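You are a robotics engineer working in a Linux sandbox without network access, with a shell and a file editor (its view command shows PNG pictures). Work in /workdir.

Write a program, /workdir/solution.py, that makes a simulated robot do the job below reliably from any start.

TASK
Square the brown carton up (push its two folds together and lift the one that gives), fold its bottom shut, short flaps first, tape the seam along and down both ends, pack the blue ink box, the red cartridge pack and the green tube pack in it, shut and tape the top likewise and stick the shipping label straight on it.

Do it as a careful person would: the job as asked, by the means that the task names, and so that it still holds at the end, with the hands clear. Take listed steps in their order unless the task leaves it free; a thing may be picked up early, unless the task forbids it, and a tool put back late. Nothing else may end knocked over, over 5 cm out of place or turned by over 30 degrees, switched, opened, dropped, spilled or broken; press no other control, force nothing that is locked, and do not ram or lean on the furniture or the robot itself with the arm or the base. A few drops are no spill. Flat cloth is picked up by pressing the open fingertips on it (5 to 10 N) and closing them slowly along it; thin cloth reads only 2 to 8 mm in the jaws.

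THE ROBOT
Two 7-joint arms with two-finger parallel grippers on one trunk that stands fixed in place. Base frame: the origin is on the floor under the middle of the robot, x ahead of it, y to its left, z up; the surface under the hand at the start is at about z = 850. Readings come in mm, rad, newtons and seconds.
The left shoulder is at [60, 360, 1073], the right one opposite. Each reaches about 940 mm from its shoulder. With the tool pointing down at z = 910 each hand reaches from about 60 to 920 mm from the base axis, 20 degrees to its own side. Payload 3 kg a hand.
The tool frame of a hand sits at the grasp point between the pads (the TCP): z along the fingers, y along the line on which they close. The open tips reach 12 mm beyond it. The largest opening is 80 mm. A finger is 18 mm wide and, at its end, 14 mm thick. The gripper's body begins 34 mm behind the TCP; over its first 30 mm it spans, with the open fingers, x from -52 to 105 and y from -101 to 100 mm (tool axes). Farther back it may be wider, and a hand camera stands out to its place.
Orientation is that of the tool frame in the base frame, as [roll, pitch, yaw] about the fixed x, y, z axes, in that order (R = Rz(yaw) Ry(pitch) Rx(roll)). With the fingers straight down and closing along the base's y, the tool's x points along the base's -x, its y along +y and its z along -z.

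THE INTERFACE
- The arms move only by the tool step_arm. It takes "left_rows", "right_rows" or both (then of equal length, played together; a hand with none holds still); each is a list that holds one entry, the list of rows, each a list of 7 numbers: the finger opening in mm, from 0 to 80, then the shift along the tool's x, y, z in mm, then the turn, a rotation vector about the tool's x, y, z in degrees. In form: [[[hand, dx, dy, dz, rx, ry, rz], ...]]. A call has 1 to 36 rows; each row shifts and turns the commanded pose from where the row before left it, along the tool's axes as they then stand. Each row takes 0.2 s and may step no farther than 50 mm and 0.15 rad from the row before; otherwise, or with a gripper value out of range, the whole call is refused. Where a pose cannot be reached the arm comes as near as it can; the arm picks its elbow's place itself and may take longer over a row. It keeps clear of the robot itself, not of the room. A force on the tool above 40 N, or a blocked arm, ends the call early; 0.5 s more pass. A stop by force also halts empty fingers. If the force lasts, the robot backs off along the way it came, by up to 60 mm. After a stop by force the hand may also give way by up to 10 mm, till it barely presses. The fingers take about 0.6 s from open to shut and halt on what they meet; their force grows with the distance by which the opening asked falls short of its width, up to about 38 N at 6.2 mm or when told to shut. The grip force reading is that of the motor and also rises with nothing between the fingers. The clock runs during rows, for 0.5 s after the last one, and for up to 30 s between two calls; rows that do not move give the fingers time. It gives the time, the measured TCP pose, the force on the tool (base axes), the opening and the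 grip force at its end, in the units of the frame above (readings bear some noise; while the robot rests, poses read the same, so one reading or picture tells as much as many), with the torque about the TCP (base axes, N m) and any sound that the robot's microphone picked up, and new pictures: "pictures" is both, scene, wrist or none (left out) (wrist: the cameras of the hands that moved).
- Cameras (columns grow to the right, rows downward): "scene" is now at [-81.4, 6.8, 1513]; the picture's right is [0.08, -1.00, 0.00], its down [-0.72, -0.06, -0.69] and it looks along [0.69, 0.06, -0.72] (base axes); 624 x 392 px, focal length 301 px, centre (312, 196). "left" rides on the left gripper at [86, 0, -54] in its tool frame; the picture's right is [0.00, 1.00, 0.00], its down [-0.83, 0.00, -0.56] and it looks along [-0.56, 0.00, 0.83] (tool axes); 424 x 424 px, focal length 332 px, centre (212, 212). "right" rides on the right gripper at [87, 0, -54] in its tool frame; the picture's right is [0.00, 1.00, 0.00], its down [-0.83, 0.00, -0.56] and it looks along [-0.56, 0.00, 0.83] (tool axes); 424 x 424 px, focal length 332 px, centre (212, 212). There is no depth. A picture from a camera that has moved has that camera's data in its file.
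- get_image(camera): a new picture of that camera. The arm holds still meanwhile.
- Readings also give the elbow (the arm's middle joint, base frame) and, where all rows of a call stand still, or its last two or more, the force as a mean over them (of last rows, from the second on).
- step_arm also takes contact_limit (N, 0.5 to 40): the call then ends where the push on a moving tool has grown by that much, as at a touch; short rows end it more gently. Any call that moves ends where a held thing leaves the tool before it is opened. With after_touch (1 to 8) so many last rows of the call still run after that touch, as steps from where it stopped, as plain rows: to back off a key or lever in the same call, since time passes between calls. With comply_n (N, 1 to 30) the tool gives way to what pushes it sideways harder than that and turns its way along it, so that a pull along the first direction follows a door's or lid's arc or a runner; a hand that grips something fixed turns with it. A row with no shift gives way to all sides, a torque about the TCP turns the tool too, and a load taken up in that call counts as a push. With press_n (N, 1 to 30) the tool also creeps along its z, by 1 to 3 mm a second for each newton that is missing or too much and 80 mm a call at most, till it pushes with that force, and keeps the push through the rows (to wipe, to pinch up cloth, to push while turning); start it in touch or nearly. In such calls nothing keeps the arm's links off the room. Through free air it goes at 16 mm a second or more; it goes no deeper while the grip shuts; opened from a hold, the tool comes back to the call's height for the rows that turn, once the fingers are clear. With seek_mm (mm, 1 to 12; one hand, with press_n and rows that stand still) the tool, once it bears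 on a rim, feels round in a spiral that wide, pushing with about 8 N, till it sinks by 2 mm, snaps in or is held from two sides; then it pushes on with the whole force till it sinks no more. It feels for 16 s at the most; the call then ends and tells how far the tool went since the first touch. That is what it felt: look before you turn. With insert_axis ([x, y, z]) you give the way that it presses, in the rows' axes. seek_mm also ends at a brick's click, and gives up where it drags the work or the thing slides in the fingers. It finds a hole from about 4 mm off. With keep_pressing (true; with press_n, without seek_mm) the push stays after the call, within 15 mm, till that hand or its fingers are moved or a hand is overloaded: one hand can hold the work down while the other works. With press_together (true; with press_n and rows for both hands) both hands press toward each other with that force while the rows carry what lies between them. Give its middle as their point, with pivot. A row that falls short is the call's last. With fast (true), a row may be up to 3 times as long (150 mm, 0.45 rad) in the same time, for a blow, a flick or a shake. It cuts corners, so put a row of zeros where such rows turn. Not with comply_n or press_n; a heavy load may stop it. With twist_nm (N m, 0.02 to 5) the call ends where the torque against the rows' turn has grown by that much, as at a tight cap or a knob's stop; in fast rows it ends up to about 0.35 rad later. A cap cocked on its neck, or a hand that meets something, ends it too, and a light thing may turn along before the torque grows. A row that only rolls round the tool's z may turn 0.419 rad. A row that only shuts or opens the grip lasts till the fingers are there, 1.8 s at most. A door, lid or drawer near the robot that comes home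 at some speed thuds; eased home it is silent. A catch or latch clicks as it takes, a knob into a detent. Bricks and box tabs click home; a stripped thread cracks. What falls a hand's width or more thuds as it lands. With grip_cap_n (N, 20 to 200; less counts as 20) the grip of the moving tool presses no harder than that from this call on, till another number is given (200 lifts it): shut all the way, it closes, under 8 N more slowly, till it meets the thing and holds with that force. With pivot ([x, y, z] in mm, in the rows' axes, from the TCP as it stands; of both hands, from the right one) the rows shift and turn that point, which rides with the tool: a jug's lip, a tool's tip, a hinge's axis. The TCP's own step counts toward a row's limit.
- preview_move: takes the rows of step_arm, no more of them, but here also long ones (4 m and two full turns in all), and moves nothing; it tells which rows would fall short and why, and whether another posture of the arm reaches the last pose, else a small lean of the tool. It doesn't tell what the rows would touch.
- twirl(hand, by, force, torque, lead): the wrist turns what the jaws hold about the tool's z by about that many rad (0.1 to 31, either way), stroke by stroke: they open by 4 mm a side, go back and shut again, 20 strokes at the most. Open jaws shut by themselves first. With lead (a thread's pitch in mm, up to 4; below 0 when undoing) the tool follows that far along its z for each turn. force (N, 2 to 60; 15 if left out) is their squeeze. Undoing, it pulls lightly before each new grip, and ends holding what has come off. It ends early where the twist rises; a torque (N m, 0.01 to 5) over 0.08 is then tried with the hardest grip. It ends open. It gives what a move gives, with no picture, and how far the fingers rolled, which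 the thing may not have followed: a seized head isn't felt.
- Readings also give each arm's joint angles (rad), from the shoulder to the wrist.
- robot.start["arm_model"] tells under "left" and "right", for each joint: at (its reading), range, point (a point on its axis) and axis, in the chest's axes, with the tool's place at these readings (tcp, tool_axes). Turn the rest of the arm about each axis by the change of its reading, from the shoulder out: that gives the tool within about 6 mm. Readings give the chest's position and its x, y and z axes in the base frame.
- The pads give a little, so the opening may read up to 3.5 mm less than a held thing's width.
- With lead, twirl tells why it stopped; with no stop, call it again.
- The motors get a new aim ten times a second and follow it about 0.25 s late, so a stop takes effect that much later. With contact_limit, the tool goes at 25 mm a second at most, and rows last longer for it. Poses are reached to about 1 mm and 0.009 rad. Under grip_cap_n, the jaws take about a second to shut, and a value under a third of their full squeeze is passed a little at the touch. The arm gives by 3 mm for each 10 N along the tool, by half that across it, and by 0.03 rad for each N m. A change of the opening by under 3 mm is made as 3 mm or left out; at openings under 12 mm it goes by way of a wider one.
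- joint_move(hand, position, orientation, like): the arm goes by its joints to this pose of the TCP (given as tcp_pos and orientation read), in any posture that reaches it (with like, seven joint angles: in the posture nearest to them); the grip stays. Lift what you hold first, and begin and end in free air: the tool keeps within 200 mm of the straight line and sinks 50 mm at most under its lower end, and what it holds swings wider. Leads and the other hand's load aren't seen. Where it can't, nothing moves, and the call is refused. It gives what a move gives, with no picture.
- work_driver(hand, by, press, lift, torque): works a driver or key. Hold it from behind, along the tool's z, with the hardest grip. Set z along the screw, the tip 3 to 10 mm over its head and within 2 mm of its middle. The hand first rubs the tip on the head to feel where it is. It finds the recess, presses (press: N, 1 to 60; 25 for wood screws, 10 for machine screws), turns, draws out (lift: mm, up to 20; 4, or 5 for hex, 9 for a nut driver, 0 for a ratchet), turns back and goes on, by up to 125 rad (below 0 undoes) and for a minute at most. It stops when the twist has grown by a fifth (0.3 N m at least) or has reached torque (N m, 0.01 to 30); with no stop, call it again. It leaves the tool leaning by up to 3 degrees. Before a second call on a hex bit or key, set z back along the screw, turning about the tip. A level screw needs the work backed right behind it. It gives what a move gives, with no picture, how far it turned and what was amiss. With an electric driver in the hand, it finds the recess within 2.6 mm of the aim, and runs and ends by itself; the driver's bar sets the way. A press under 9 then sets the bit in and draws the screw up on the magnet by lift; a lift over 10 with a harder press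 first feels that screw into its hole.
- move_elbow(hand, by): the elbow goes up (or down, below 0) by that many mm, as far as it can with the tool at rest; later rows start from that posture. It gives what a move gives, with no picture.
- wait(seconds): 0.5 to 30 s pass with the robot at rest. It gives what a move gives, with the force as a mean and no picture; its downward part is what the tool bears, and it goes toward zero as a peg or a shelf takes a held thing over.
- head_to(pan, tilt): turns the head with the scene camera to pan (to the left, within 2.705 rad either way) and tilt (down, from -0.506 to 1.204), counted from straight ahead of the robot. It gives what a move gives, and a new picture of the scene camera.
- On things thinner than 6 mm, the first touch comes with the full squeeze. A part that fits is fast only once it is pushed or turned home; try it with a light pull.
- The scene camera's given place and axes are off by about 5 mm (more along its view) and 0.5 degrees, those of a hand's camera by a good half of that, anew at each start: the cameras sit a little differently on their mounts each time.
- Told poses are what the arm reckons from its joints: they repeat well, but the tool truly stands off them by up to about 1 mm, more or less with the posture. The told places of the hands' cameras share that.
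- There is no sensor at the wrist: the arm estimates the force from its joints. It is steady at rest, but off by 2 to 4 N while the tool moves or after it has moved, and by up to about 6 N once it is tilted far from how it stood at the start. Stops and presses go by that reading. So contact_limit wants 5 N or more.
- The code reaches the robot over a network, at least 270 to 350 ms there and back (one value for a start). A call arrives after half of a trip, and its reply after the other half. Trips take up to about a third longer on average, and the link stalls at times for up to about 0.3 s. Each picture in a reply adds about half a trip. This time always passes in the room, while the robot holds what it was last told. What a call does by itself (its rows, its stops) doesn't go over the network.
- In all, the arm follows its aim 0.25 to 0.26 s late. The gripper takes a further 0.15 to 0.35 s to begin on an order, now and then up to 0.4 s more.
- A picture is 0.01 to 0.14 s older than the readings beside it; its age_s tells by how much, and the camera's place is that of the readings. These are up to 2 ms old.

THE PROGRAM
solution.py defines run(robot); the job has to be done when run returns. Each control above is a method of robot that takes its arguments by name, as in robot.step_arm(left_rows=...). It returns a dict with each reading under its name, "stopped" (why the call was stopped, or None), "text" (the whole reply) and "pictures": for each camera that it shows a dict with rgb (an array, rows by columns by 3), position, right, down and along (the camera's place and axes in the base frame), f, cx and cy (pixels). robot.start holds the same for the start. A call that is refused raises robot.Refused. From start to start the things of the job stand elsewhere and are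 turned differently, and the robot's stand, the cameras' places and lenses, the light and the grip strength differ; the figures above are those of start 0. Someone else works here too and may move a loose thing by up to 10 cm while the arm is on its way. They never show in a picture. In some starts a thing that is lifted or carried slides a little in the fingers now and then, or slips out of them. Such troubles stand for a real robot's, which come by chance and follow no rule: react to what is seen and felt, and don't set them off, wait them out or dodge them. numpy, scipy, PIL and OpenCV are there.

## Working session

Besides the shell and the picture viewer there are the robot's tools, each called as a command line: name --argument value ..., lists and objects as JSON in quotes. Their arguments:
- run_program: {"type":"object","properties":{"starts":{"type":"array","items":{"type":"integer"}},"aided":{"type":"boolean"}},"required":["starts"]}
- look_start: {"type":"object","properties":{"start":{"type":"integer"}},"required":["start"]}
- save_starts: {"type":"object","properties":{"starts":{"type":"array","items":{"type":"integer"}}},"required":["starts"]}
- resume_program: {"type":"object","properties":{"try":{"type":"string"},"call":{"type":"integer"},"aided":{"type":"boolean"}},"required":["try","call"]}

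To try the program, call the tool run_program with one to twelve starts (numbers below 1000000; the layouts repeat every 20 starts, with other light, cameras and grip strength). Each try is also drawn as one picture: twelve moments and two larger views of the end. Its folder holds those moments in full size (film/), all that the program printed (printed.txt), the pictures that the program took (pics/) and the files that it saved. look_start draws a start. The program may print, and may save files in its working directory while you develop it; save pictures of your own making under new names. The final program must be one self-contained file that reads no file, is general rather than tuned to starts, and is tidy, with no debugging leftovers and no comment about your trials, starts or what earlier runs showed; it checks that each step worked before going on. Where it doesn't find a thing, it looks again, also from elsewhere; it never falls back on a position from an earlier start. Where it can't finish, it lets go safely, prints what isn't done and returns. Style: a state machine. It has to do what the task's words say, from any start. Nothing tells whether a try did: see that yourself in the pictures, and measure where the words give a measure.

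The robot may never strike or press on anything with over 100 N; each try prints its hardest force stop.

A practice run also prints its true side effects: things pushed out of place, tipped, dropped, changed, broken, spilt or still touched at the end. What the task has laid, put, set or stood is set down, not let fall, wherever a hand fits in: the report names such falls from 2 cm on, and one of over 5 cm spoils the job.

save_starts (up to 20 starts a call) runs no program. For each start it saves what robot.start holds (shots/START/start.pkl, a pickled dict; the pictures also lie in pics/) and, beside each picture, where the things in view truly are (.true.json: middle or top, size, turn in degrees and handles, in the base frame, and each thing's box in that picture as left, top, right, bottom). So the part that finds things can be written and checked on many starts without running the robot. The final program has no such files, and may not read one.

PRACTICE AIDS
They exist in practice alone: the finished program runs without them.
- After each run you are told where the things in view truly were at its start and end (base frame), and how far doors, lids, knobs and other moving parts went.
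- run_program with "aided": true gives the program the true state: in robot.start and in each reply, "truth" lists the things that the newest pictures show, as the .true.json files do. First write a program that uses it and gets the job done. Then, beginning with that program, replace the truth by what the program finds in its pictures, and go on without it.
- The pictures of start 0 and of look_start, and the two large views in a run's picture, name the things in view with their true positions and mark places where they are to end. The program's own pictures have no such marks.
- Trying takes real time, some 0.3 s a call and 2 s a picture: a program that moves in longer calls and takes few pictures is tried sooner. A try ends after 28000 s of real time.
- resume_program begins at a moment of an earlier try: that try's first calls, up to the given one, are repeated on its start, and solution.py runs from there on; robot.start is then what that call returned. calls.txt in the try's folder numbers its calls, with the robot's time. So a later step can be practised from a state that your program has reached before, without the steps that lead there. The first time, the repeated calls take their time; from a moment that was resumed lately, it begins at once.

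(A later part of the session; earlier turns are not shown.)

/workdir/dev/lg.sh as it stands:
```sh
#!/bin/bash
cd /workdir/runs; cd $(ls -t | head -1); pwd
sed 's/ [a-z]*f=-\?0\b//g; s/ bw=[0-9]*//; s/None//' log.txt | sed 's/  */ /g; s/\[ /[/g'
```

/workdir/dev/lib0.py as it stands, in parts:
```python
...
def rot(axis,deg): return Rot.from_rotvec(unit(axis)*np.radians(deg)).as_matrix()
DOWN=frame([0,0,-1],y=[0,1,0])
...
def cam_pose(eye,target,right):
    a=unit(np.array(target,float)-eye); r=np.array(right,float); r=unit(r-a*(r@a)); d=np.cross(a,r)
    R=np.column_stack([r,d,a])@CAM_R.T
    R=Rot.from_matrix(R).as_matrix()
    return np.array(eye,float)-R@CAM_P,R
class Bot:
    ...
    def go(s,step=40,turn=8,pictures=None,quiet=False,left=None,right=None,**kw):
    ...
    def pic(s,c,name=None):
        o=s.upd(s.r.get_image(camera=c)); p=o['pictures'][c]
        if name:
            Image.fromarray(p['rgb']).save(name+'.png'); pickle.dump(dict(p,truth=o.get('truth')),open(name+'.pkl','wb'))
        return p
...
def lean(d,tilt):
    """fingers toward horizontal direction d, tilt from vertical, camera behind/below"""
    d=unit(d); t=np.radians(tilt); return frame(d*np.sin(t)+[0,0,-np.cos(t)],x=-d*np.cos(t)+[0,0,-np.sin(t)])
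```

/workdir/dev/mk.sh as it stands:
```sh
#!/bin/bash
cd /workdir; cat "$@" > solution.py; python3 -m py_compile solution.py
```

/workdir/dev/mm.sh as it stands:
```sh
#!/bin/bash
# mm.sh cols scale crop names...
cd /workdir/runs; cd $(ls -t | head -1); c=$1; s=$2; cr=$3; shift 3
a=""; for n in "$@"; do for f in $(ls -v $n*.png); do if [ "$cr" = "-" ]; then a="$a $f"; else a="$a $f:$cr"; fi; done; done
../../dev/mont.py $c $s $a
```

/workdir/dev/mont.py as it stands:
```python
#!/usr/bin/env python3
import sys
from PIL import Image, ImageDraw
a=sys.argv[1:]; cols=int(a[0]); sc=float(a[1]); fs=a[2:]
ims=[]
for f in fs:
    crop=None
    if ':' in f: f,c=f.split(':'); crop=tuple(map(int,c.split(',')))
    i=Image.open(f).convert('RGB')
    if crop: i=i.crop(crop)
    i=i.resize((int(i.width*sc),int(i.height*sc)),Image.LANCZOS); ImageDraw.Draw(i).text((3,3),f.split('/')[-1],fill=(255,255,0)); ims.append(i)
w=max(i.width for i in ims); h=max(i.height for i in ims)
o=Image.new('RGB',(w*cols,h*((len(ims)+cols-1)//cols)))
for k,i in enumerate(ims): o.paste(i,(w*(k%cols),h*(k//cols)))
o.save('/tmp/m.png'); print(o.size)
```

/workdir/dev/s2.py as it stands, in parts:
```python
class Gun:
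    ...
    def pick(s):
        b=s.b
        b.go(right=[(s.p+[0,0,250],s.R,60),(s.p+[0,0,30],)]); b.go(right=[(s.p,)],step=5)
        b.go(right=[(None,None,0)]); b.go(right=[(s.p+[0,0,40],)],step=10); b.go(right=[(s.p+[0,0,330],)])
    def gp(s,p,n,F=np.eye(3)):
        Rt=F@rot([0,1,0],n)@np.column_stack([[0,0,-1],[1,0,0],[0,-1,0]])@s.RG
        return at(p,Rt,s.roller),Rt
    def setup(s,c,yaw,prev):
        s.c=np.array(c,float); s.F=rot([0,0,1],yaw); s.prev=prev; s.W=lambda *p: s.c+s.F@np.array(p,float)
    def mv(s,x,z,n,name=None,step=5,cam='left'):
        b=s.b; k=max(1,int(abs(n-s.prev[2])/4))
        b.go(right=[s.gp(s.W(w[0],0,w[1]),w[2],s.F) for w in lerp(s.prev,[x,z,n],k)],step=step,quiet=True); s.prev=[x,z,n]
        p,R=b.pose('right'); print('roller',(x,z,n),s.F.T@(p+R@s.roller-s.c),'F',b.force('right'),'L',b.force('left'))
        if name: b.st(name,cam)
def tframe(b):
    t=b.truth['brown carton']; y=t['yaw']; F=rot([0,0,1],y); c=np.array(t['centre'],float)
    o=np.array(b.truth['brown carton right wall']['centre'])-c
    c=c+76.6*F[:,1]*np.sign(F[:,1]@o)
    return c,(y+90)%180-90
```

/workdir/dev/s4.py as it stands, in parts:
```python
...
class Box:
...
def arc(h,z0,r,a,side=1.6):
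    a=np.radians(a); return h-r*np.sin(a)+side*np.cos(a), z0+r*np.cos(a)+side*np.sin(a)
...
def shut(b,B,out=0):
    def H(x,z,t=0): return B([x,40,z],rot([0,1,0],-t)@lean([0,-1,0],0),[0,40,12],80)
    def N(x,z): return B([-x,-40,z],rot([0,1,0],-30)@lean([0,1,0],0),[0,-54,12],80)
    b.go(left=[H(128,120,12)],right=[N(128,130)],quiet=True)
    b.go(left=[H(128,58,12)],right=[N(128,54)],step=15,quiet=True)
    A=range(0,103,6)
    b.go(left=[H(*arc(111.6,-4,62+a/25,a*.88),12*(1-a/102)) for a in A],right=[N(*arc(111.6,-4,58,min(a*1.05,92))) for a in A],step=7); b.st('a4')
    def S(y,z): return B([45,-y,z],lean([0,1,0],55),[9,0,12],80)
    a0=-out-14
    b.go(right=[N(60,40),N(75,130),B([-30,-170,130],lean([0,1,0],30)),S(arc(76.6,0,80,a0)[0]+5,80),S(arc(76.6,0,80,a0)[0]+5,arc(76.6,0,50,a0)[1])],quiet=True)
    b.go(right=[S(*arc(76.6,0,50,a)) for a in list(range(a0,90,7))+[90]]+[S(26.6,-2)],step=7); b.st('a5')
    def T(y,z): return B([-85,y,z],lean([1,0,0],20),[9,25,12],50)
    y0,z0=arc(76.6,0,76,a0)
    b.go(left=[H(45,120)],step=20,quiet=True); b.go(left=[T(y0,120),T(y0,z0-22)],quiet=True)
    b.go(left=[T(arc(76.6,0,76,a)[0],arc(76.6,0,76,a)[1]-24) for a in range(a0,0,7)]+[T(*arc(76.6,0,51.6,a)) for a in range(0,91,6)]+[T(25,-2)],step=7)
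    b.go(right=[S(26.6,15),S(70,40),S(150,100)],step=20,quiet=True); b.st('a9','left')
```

```bash
cd /workdir && dev/lg.sh | tail -52; dev/mm.sh 4 0.75 - a0 pb pr pg a1 a4 a5 a9
```

```text
/workdir/runs/023_start3
 C[531, 56, 905] yaw0.0 tilt90 ftf=1 rtf=1 lw=90 rw=90 fbf=90 bbf=90 lbf=90 rbf=90 
t255 l [531.1 174.5 1175.6] F[0.6 -0.5 -4.8] g79.8 | r [530.2 -215.3 1176.8] F[1.8 0.3 -3.2] g79.8 
jm left [449.8 250.2 1180.4] [0.321, -0.49, -0.038, 2.281, -0.019, 1.349, 0.293] 
jm right [450.8 -300.2 1180.4] [0.07, -0.52, 0.065, 2.302, 0.035, 1.361, 0.119] 
t264 l [530.4 35.6 1070.9] F[-0.1 -1.1 -0.2] g79.8 | r [530.7 -77.4 1071.8] F[0. -0.7 0.5] g79.8 
t266 l [530.4 36. 1030.9] F[0.2 -0.8 0. ] g79.8 | r [531.3 -77.4 1030.5] F[0.8 -0.6 -0.8] g79.8 
t269 l [530.5 105.5 992.9] F[-1.6 -4.1 3.4] g79.8 | r [530.6 -147.6 992.6] F[-0.2 2.4 3.1] g80.1 
t271 l [530.9 88.7 1099.8] F[-1. -0.3 -0.7] g79.8 | r [530.5 -130.7 1101. ] F[1.2 0. -0.5] g79.8 
t274 r [450.3 -330.2 1149. ] F[1.3 0.1 -2.9] g79.8 
 a0 C[530, 55, 905] yaw0.0 tilt90 ftf=-34 rtf=1 btf=-35 rw=90 lw=90 fbf=90 rbf=90 lbf=90 bbf=90 
t281 l [700.9 385.5 890.2] F[0. 1.8 0. ] g42.9 
 TEXT the left forearm leant on something, up to 10 N
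t291 l [566.1 -8.9 906.2] F[0.2 1.6 -0.6] g42.9 
[0.887, 0.45, -0.136, 1.96, -0.881, 0.843, -0.044]
 TEXT the left forearm leant on something, up to 8 N
 TEXT the left forearm leant on something, up to 4 N
 pb C[533, 55, 905] yaw0.0 tilt90 rtf=1 ftf=-34 btf=-34 rw=90 lw=90 rbf=90 fbf=90 bbf=90 
{'blue': ([596.0, -20.0, 879.0], -90.0, 0)}
t305 l [554.9 373.3 881. ] F[0.7 -0.1 0.2] g53.7 
t316 l [523. -9.3 889.4] F[-2.8 2.3 6. ] g53.4 
[0.822, 0.531, -0.087, 1.773, -0.229, 1.166, -0.724]
 pr C[534, 55, 905] yaw0.0 tilt90 ftf=-34 btf=-34 rtf=1 lw=90 rw=90 fbf=90 lbf=90 bbf=90 
{'red ': ([522.0, -22.0, 872.0], 90.0, 4)}
t330 l [722.8 215.9 872.3] F[0.1 1.2 0.2] g50.1 
t339 l [523.2 -8.2 913.7] F[1.1 1.7 1.1] g50.1 
[0.815, 0.496, -0.08, 1.761, -0.225, 1.222, -0.738]
 pg C[534, 55, 905] yaw0.0 tilt90 ftf=-34 btf=-34 rtf=1 lw=90 rw=90 fbf=90 lbf=90 bbf=90 rbf=90 
{'gree': ([523.0, -17.0, 902.0], -90.0, 4)}
t348 l [449.1 250.5 1148.6] F[-0.2 0.9 0.6] g60.0 
 a1 C[534, 55, 905] yaw0.0 tilt90 ftf=-34 btf=-34 lw=90 rtf=1 fbf=90 lbf=90 bbf=90 
t357 l [537.4 18.8 967.1] F[0.3 1.3 4.3] g80.1 | r [429. -61.3 936.8] F[-0.2 1.9 3. ] g80.1 
 a4 C[534, 57, 905] yaw1.0 tilt90 lw=90 ltf=101 ftf=-34 rtf=91 lbf=90 fbf=90 rw=90 btf=-34 bbf=90 rbf=90 
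 TEXT right hand out of reach, approached as far as the arm can: row 2 (row 2: the arm would meet the other arm; short by 6.0 mm and 0.0 rad)
t360 r [422.9 -62.1 974. ] F[-1.2 0.7 -3.6] g79.8 SHORT
t371 r [581.6 -58.7 975.8] F[1.4 -11.4 8.2] g79.8 
 a5 C[535, 61, 905] yaw11.0 tilt90 btf=-55 ftf=-34 rtf=91 ltf=90 fbf=90 rw=90 bbf=90 lw=90 lbf=90 rbf=90 
t384 l [450.6 -3. 1018.7] F[0.9 3.6 1.9] g63.3 stopped in row 26 (left hand): the force on the tool passed its limit at 44 N (the readings are from after the stop); the commanded pose is now the measured one
 OFF right 9.2 2.4 [0.241, 0.009, -0.162, 2.176, 1.068, 1.173, -2.094]
 a9 C[536, 42, 905] yaw13.0 tilt90 ltf=54 ftf=4 btf=-35 lw=91 lbf=90 rtf=60 fbf=90 rbf=90 rw=91 
(1872, 636)
```

View /tmp/m.png

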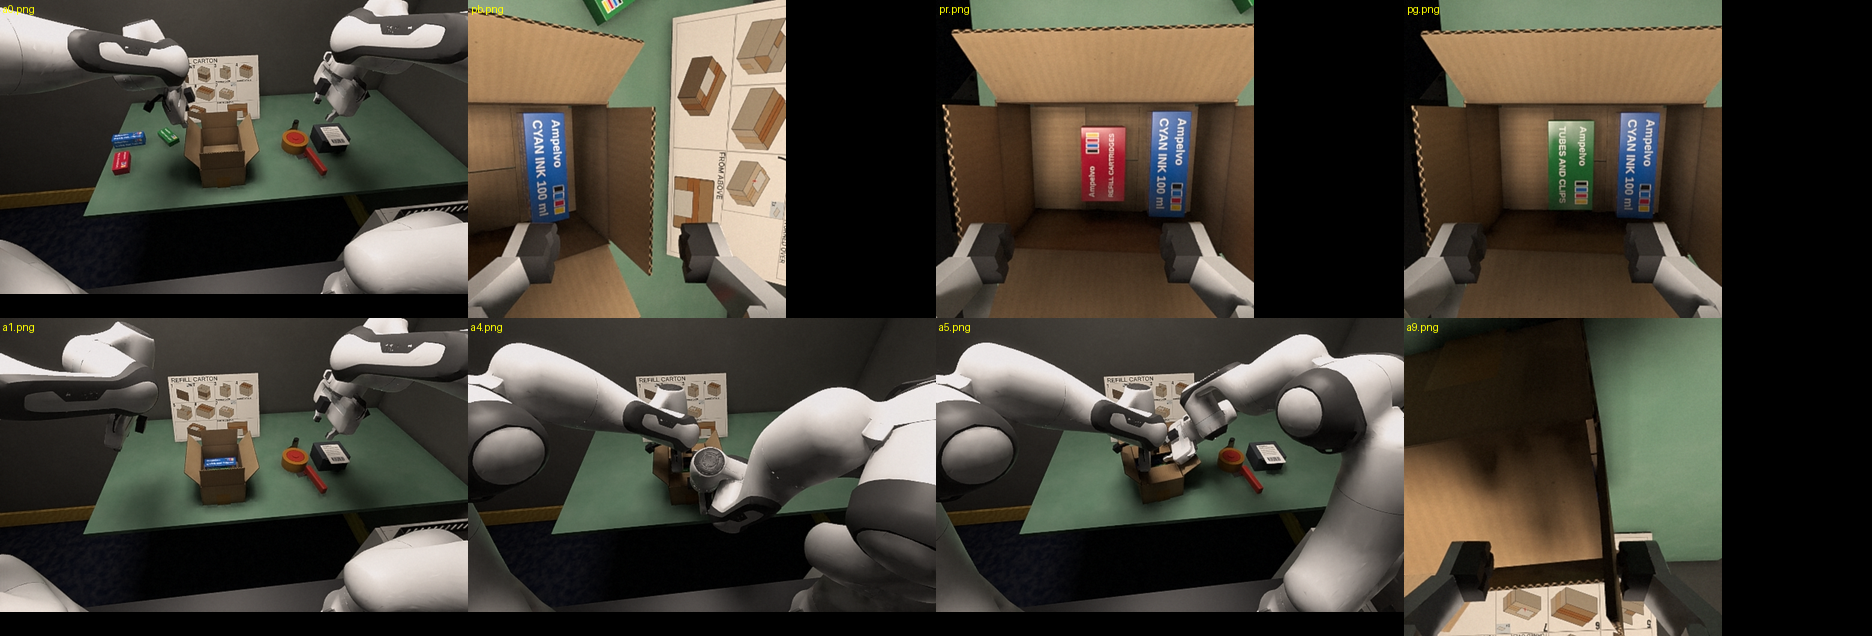

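```bash
cd /workdir
grep -n get_image runs/023_start3/calls.txt | tail -5
python3 - <<'E'
s=open('dev/s4.py').read()
s=s.replace("[0,-54,12],80)","[0,-50,12],80)").replace("N(128,54)","N(132,42)").replace("N(128,130)","N(132,130)").replace("N(*arc(111.6,-4,58,min(a*1.05,92)))","N(*arc(111.6,-4,46,min(a*1.05,92),6))")
s=s.replace("N(60,40),N(75,130),B([-30,-170,130],lean([0,1,0],30))","N(72,15),N(130,60),N(130,130),B([-60,-190,130],lean([0,1,0],30))")
s+='''
def tape(b,B):
    g=Gun(b); g.p[2]+=8; g.roller[2]+=8; g.pick()
    g.setup(B.c+[0,0,1.6],B.yaw,[145,60,5]); mv=g.mv
    b.go(right=[g.gp(g.W(100,-170,90),0,g.F)])
    mv(140,60,5,None,30); mv(138,-55,5,None,20); mv(117,-55,5); mv(117,0,5); mv(110,9,5); mv(10,10,5)
    def T(z,y=25,x=-85): return B([x,y,z],lean([1,0,0],20),[9,25,12],50)
    def K(y,z): return B([-10,y,z],lean([0,-1,0],55),[9,0,12],80)
    b.go(left=[T(20),T(50,40,-100),T(60,150,-100),K(100,50),K(58,15)],step=25,quiet=True); b.go(left=[K(58,-2)],step=3)
    mv(-40,10,-20); mv(-105,10,-45);mv(-118,8,-48); mv(-122,0,-48);mv(-119,-10,-48); mv(-119,-55,-48); mv(-119,-55,-42); mv(-119,-55,-38); mv(-145,-55,-38); mv(-150,60,-15,step=25)
    b.go(left=[K(58,20),K(150,120)],right=[([420,-250,1250],),(g.p+[0,0,330],g.R),(g.p+[0,0,25],)],quiet=True)
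    b.go(right=[(g.p,),(None,),(None,None,60)],step=5); b.go(right=[(g.p+[0,0,250],)],quiet=True)
'''
open('dev/s4.py','w').write(s)
E
cat > dev/e14.py <<'E'
def run(robot):
    b=Bot(robot); b.st(); B=Box(*tframe(b),957.6)
    b.go(right=[cam_pose(np.array([690,-90,1090.]),[868,-70,935],[0,1,0])]+STILL); b.pic('right','leaf'); b.go(right=[([450,-300,1180],DOWN)])
    shut(b,B,35); B=Box(*tframe(b),957.6); tape(b,B); b.st('t')
E
dev/mk.sh dev/lib0.py dev/s2.py dev/s4.py dev/e14.py; python3 - <<'E'
import os; os.chdir('/tmp'); exec(open('/workdir/dev/lib0.py').read()); _print(cam_pose(np.array([690,-90,1090.]),[868,-70,935],[0,1,0]))
E
```

```text
152:152 344.9 s get_image
154:154 347.8 s get_image
158:158 357.8 s get_image
162:162 371.2 s get_image
167:167 386.6 s get_image
(array([ 787.1,  -82.1, 1059.9]), array([[-1. , -0.1,  0.3],
       [-0. ,  1. ,  0.1],
       [-0.3,  0.1, -1. ]]))
```

resume_program --try "023_start3" --call 154 --aided true

```text
start 3: the program crashed; ended at 349 s after 1 calls; force stops 0; side effects: none; picture: runs/024_start3/film.png
truly, at the start (base frame, mm): brown carton middle [550.0, 25.0, 852.0], turned -90.0 degrees; blue ink box middle [702.0, 375.0, 872.0], turned -84.0 degrees; brown carton inside top [503.0, 25.0, 928.0], turned -90.0 degrees; red cartridge pack middle [567.0, 374.0, 867.0], turned -171.0 degrees; green tube pack middle [716.0, 210.0, 863.0], turned -143.0 degrees; shipping label middle [575.0, -490.0, 925.0], turned -90.0 degrees; brown carton back top flap middle [641.0, -125.0, 861.0], turned to 0.0 degrees (shut 90.0, open 0.0); brown carton back wall middle [550.0, -125.0, 861.0], turned to 178.0 degrees (shut 90.0, open 0.0); red tape gun middle [569.0, -351.0, 879.0], turned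 10.0 degrees; brown carton back bottom flap middle [459.0, -125.0, 861.0], turned to 0.0 degrees (shut 90.0, open 0.0); brown carton front top flap middle [641.0, 25.0, 852.0], turned to 0.0 degrees (shut 90.0, open 0.0); brown carton left top flap middle [637.0, 60.0, 858.0], turned to 0.0 degrees (shut 90.0, open 0.0); carton leaflet middle [919.0, -20.0, 983.0], turned -90.0 degrees; brown carton left wall middle [550.0, 60.0, 858.0], turned to 2.0 degrees (shut 90.0, open 0.0); brown carton front bottom flap middle [459.0, 25.0, 852.0], turned to 0.0 degrees (shut 90.0, open 0.0); label feeder middle [601.0, -490.0, 887.0], turned -90.0 degrees
truly, at the end (base frame, mm): brown carton middle [534.0, 55.0, 905.0], turned 0.0 degrees; blue ink box middle [602.0, -20.0, 879.0], turned -90.0 degrees; shipping label middle [575.0, -490.0, 925.0], turned -90.0 degrees; brown carton front top flap middle [535.0, 76.0, 990.0], turned to -34.1 degrees (shut 90.0, open 0.0); brown carton back top flap middle [533.0, -121.0, 990.0], turned to -34.5 degrees (shut 90.0, open 0.0); red tape gun middle [568.0, -353.0, 879.0], turned 10.0 degrees; brown carton left top flap middle [422.0, -21.0, 992.0], turned to 0.4 degrees (shut 90.0, open 0.0); label feeder middle [601.0, -490.0, 887.0], turned -90.0 degrees; brown carton back wall middle [533.0, -99.0, 905.0], turned to 89.9 degrees (shut 90.0, open 0.0); brown carton left wall middle [422.0, -21.0, 905.0], turned to 90.1 degrees (shut 90.0, open 0.0); brown carton right top flap middle [645.0, -23.0, 992.0], turned to 1.0 degrees (shut 90.0, open 0.0); brown carton left bottom flap middle [460.0, -22.0, 855.0], turned to 89.7 degrees (shut 90.0, open 0.0); brown carton back bottom flap middle [533.0, -61.0, 852.0], turned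 to 90.0 degrees (shut 90.0, open 0.0); brown carton right wall middle [646.0, -23.0, 905.0], turned to 90.1 degrees (shut 90.0, open 0.0); brown carton right bottom flap middle [607.0, -23.0, 855.0], turned to 89.7 degrees (shut 90.0, open 0.0)
truly, parts that move: brown carton back top flap turns from 90 (shut) to 0 (open) degrees: 0 at the start, -71.5 to 0 on the way, -34.5 at the end; brown carton back wall turns from 90 (shut) to 0 (open) degrees: 178 at the start, 89.9 to 178 on the way, 89.9 at the end; brown carton back bottom flap turns from 90 (shut) to 0 (open) degrees: 0 at the start, 0 to 90 on the way, 90 at the end; brown carton front top flap turns from 90 (shut) to 0 (open) degrees: 0 at the start, -70.8 to 1 on the way, -34.1 at the end; brown carton left top flap turns from 90 (shut) to 0 (open) degrees: 0 at the start, 0 to 12.5 on the way, 0.4 at the end; brown carton left wall turns from 90 (shut) to 0 (open) degrees: 2 at the start, 2 to 90.1 on the way, 90.1 at the end; brown carton front bottom flap turns from 90 (shut) to 0 (open) degrees: 0 at the start, 0 to 90.1 on the way, 90 at the end; brown carton right top flap turns from 90 (shut) to 0 (open) degrees: 1.1 at the start, 1 to 1.1 on the way, 1 at the end
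Traceback (most recent call last):
  File "solution.py", line 205, in run
    b=Bot(robot); b.st(); B=Box(*tframe(b),957.6)
                                 ~~~~~~^^^
  File "solution.py", line 150, in tframe
    o=np.array(b.truth['brown carton right wall']['centre'])-c
               ~~~~~~~^^^^^^^^^^^^^^^^^^^^^^^^^^^
KeyError: 'brown carton right wall'
```

```bash
cd /workdir && dev/lg.sh | tail -52; dev/mm.sh 3 1.2 - leaf a9 t
```

```text
/workdir/runs/024_start3
 C[534, 55, 905] yaw0.0 tilt90 ftf=-34 btf=-34 lw=90 rtf=1 fbf=90 lbf=90 bbf=90 ls: cannot access 'leaf*.png': No such file or directory
ls: cannot access 'a9*.png': No such file or directory
ls: cannot access 't*.png': No such file or directory
Traceback (most recent call last):
  File "/workdir/runs/024_start3/../../dev/mont.py", line 12, in <module>
    w=max(i.width for i in ims); h=max(i.height for i in ims)
ValueError: max() iterable argument is empty
```

View /tmp/m.png

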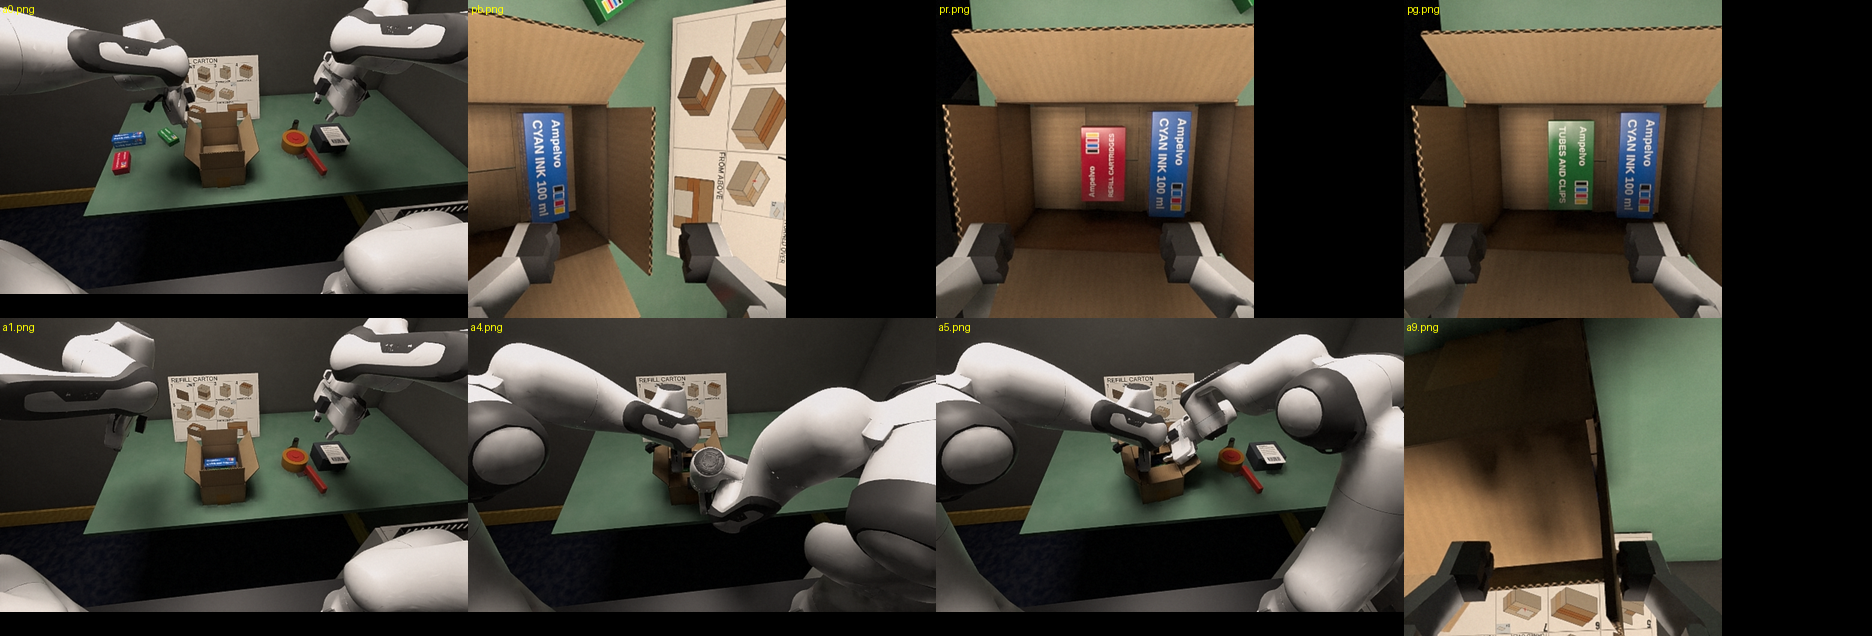

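```bash
cd /workdir && python3 - <<'E'
s=open('dev/s2.py').read()
s=s[:s.index('def tframe')]+'''def tframe(b):
    t=b.truth['brown carton']; y=(t['yaw']+90)%180-90
    return np.array(t['centre'],float)-76.6*rot([0,0,1],y)[:,1],y
'''
open('dev/s2.py','w').write(s)
E
dev/mk.sh dev/lib0.py dev/s2.py dev/s4.py dev/e14.py
```

```text
(no output)
```

resume_program --try "023_start3" --call 154 --aided true

```text
start 3: the program ran to its end; ended at 481 s after 45 calls; force stops 3, the hardest at 52 N; side effects: none; picture: runs/025_start3/film.png
truly, at the start (base frame, mm): brown carton middle [550.0, 25.0, 852.0], turned -90.0 degrees; blue ink box middle [702.0, 375.0, 872.0], turned -84.0 degrees; brown carton inside top [503.0, 25.0, 928.0], turned -90.0 degrees; red cartridge pack middle [567.0, 374.0, 867.0], turned -171.0 degrees; green tube pack middle [716.0, 210.0, 863.0], turned -143.0 degrees; shipping label middle [575.0, -490.0, 925.0], turned -90.0 degrees; brown carton back top flap middle [641.0, -125.0, 861.0], turned to 0.0 degrees (shut 90.0, open 0.0); brown carton back wall middle [550.0, -125.0, 861.0], turned to 178.0 degrees (shut 90.0, open 0.0); red tape gun middle [569.0, -351.0, 879.0], turned 10.0 degrees; brown carton back bottom flap middle [459.0, -125.0, 861.0], turned to 0.0 degrees (shut 90.0, open 0.0); brown carton front top flap middle [641.0, 25.0, 852.0], turned to 0.0 degrees (shut 90.0, open 0.0); brown carton left top flap middle [637.0, 60.0, 858.0], turned to 0.0 degrees (shut 90.0, open 0.0); carton leaflet middle [919.0, -20.0, 983.0], turned -90.0 degrees; brown carton left wall middle [550.0, 60.0, 858.0], turned to 2.0 degrees (shut 90.0, open 0.0); brown carton front bottom flap middle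 [459.0, 25.0, 852.0], turned to 0.0 degrees (shut 90.0, open 0.0); label feeder middle [601.0, -490.0, 887.0], turned -90.0 degrees
truly, at the end (base frame, mm): brown carton middle [376.0, -138.0, 905.0], turned 35.0 degrees; blue ink box middle [471.0, -157.0, 879.0], turned -54.0 degrees; red cartridge pack middle [410.0, -205.0, 872.0], turned 126.0 degrees; green tube pack middle [391.0, -209.0, 904.0], turned -77.0 degrees; shipping label middle [575.0, -490.0, 925.0], turned -90.0 degrees; brown carton back top flap middle [471.0, -273.0, 995.0], turned to -18.0 degrees (shut 90.0, open 0.0); brown carton front top flap middle [358.0, -112.0, 980.0], turned to -54.6 degrees (shut 90.0, open 0.0); brown carton right top flap middle [491.0, -150.0, 983.0], turned to 40.7 degrees (shut 90.0, open 0.0); brown carton left top flap middle [348.0, -252.0, 985.0], turned to 37.1 degrees (shut 90.0, open 0.0); brown carton back wall middle [464.0, -263.0, 905.0], turned to 89.8 degrees (shut 90.0, open 0.0); brown carton right wall middle [511.0, -136.0, 905.0], turned to 90.2 degrees (shut 90.0, open 0.0); red tape gun middle [572.0, -351.0, 879.0], turned 10.0 degrees; label feeder middle [601.0, -490.0, 887.0], turned -90.0 degrees; brown carton right bottom flap middle [480.0, -158.0, 856.0], turned to 89.7 degrees (shut 90.0, open 0.0); brown carton left wall middle [329.0, -265.0, 905.0], turned to 90.2 degrees (shut 90.0, open 0.0); brown carton back bottom flap middle [442.0, -232.0, 852.0], turned to 89.9 degrees (shut 90.0, open 0.0)
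truly, parts that move: brown carton back top flap turns from 90 (shut) to 0 (open) degrees: 0 at the start, -55.1 to 3.5 on the way, -18 at the end; brown carton back wall turns from 90 (shut) to 0 (open) degrees: 178 at the start, 89.8 to 178 on the way, 89.8 at the end; brown carton back bottom flap turns from 90 (shut) to 0 (open) degrees: 0 at the start, 0 to 89.9 on the way, 89.9 at the end; brown carton front top flap turns from 90 (shut) to 0 (open) degrees: 0 at the start, -92.6 to 0 on the way, -54.6 at the end; brown carton left top flap turns from 90 (shut) to 0 (open) degrees: 0 at the start, 0 to 81.9 on the way, 37.1 at the end; brown carton left wall turns from 90 (shut) to 0 (open) degrees: 2 at the start, 2 to 90.2 on the way, 90.2 at the end; brown carton front bottom flap turns from 90 (shut) to 0 (open) degrees: 0 at the start, 0 to 0 on the way, 0 at the end; brown carton right top flap turns from 90 (shut) to 0 (open) degrees: 1 at the start, 1 to 88.8 on the way, 40.7 at the end
```

```bash
cd /workdir && dev/lg.sh | tail -52; dev/mm.sh 3 1.2 - leaf a9 t
```

```text
/workdir/runs/025_start3
 C[534, 55, 905] yaw0.0 tilt90 ftf=-34 btf=-34 lw=90 rtf=1 rw=90 
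t352 r [785.8 -80.7 1060.7] F[0.2 1. -2.7] g79.8 
t356 r [449.5 -299.9 1180.1] F[0.9 0.3 -1.2] g79.8 
t366 l [544.2 21.5 969. ] F[10.4 6.8 0.8] g78.3 | r [417.5 -61.1 950.1] F[-8. -1.5 7.6] g79.8 
 a4 C[525, 63, 905] yaw5.0 tilt90 ltf=82 lw=90 rtf=89 ftf=-34 rw=90 btf=-34 
 TEXT right hand out of reach, approached as far as the arm can: row 4 (row 4: the arm would meet the other arm; short by 9.0 mm and 0.0 rad)
t368 r [354.2 -61.8 1029.7] F[0.2 1.1 -4.3] g79.8 SHORT
t382 r [581.7 -70.5 1017.1] F[2. 0. -3.8] g79.8 stopped in row 15 (right hand): the force on the tool passed its limit at 52 N (the readings are from after the stop); the commanded pose is now the measured one
 a5 C[515, 64, 905] yaw10.0 tilt90 btf=-28 rtf=86 ftf=-32 ltf=48 rw=90 lw=90 
t396 l [456.3 -19.5 1000.6] F[-0.2 2.2 3.7] g50.1 stopped in row 31 (left hand): the force on the tool passed its limit at 47 N (the readings are from after the stop); the commanded pose is now the measured one
t397 r [586.1 -70.7 1015.3] F[3.2 -1.8 -0.6] g79.8 stopped in row 3 (right hand): the force on the tool passed its limit at 45 N (the readings are from after the stop); the commanded pose is now the measured one
 a9 C[476, -14, 905] yaw32.0 tilt90 ftf=-24 rtf=51 btf=-23 ltf=44 rw=90 lw=90 
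t402 r [515.9 -376. 921.2] F[-0.2 -0.5 -2. ] g60.0 
t404 r [516.5 -375.7 891.6] F[0.3 -0.9 1.5] g60.0 
t406 r [516.7 -375.8 891.2] F[-0.6 -0.1 -2. ] g21.9 
t408 r [516.7 -376. 931.2] F[0.5 0.2 -5.5] g21.9 
t410 r [520.7 -377.6 1220.3] F[-0.4 -0.8 -6.2] g21.9 
 TEXT right hand out of reach, approached as far as the arm can: row 10 (row 10: the arm is stretched; short by 20.0 mm and 0.122 rad)
t414 r [654.2 -240.1 1232.6] F[1.6 0.2 -5.8] g21.9 SHORT
roller (140, 60, 5) [138.2 -7. 60.4] F [7. -4.1 -4.3] L [-1.8 3.7 4.3]
roller (138, -55, 5) [138.2 -5.6 -53.5] F [6.9 -4.9 -1.5] L [-2.3 2.6 5.1]
roller (117, -55, 5) [123.8 -4.3 -55.1] F [10.6 1.7 -4.8] L [-5.1 0.9 6.2]
roller (117, 0, 5) [118.9 0.2 0.3] F [4.3 -0.3 -5.8] L [-1.1 2.1 4.5]
roller (110, 9, 5) [113.6 -4.3 8.5] F [6.5 -0.5 -7.1] L [-1.8 1.5 4.1]
roller (10, 10, 5) [19. -11.5 7.8] F [13.7 -2.9 -6.2] L [-6.5 2.7 9.2]
t440 l [475.9 -29.4 974.1] F[-0.6 2.7 8.1] g79.8 
roller (-40, 10, -20) [-39.5 -0. 10.4] F [2.3 1.2 -3.2] L [0.5 -0.2 5.4]
roller (-105, 10, -45) [-105.7 0.5 8.6] F [3.5 0.5 -6.2] L [0.3 0.8 4.9]
roller (-118, 8, -48) [-118.1 -0.2 7.4] F [3.5 -0.8 -5.1] L [0.7 0.3 4.5]
roller (-122, 0, -48) [-121.7 1.8 -0.3] F [1.9 0.8 -4.5] L [0.2 0.4 4.9]
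roller (-119, -10, -48) [-118.6 3.4 -9.3] F [2. 0.8 -4. ] L [-0.3 -0.5 5.2]
 TEXT the right wrist leant on something, up to 7 N
roller (-119, -55, -48) [-111.9 -3.4 -49.4] F [7.7 4.2 1.5] L [-1.1 -2.7 4.5]
 TEXT the right wrist leant on something, up to 15 N
roller (-119, -55, -42) [-118.9 -0.7 -55. ] F [0.7 -0.1 -4. ] L [-0.7 -1.8 3.2]
roller (-119, -55, -38) [-118.9 -0.2 -54.1] F [2.8 -0.5 -6.2] L [-1.2 -1.8 3.4]
roller (-145, -55, -38) [-138.4 -0.1 -49.4] F [10. 5.4 5.8] L [-0.5 -3. 2.8]
roller (-150, 60, -15) [-149. 1.6 60.6] F [3.4 -1.2 -6.2] L [-0.5 -1.3 2.8]
t479 r [518.9 -376.6 893.8] F[0.2 1.4 -1.9] g60.0 
 t C[376, -138, 905] yaw35.0 tilt90 btf=-18 ftf=-55 rtf=41 ltf=37 rw=90 rbf=90 lw=90 lbf=90 
(2244, 508)
```

```bash
cd /workdir && ls dev runs | head -120
```

```text
dev:
e1.py
e10.py
e11.py
e12.py
e13.py
e14.py
e2.py
e3.py
e4.py
e5.py
e6.py
e7.py
e8.py
e9.py
feas.py
kin.py
lab.py
lg.sh
lib0.py
mk.sh
mm.sh
mont.py
packchk.py
s1.py
s2.py
s3.py
s4.py
vt.py

runs:
002_start3
003_start3
004_start3
005_start3
006_start3
007_start3
008_start3
009_start3
010_start3
011_start3
012_start3
013_start3
014_start3
015_start3
016_start3
017_start3
018_start3
019_start3
020_start3
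021_start3
022_start3
023_start3
024_start3
025_start3
```

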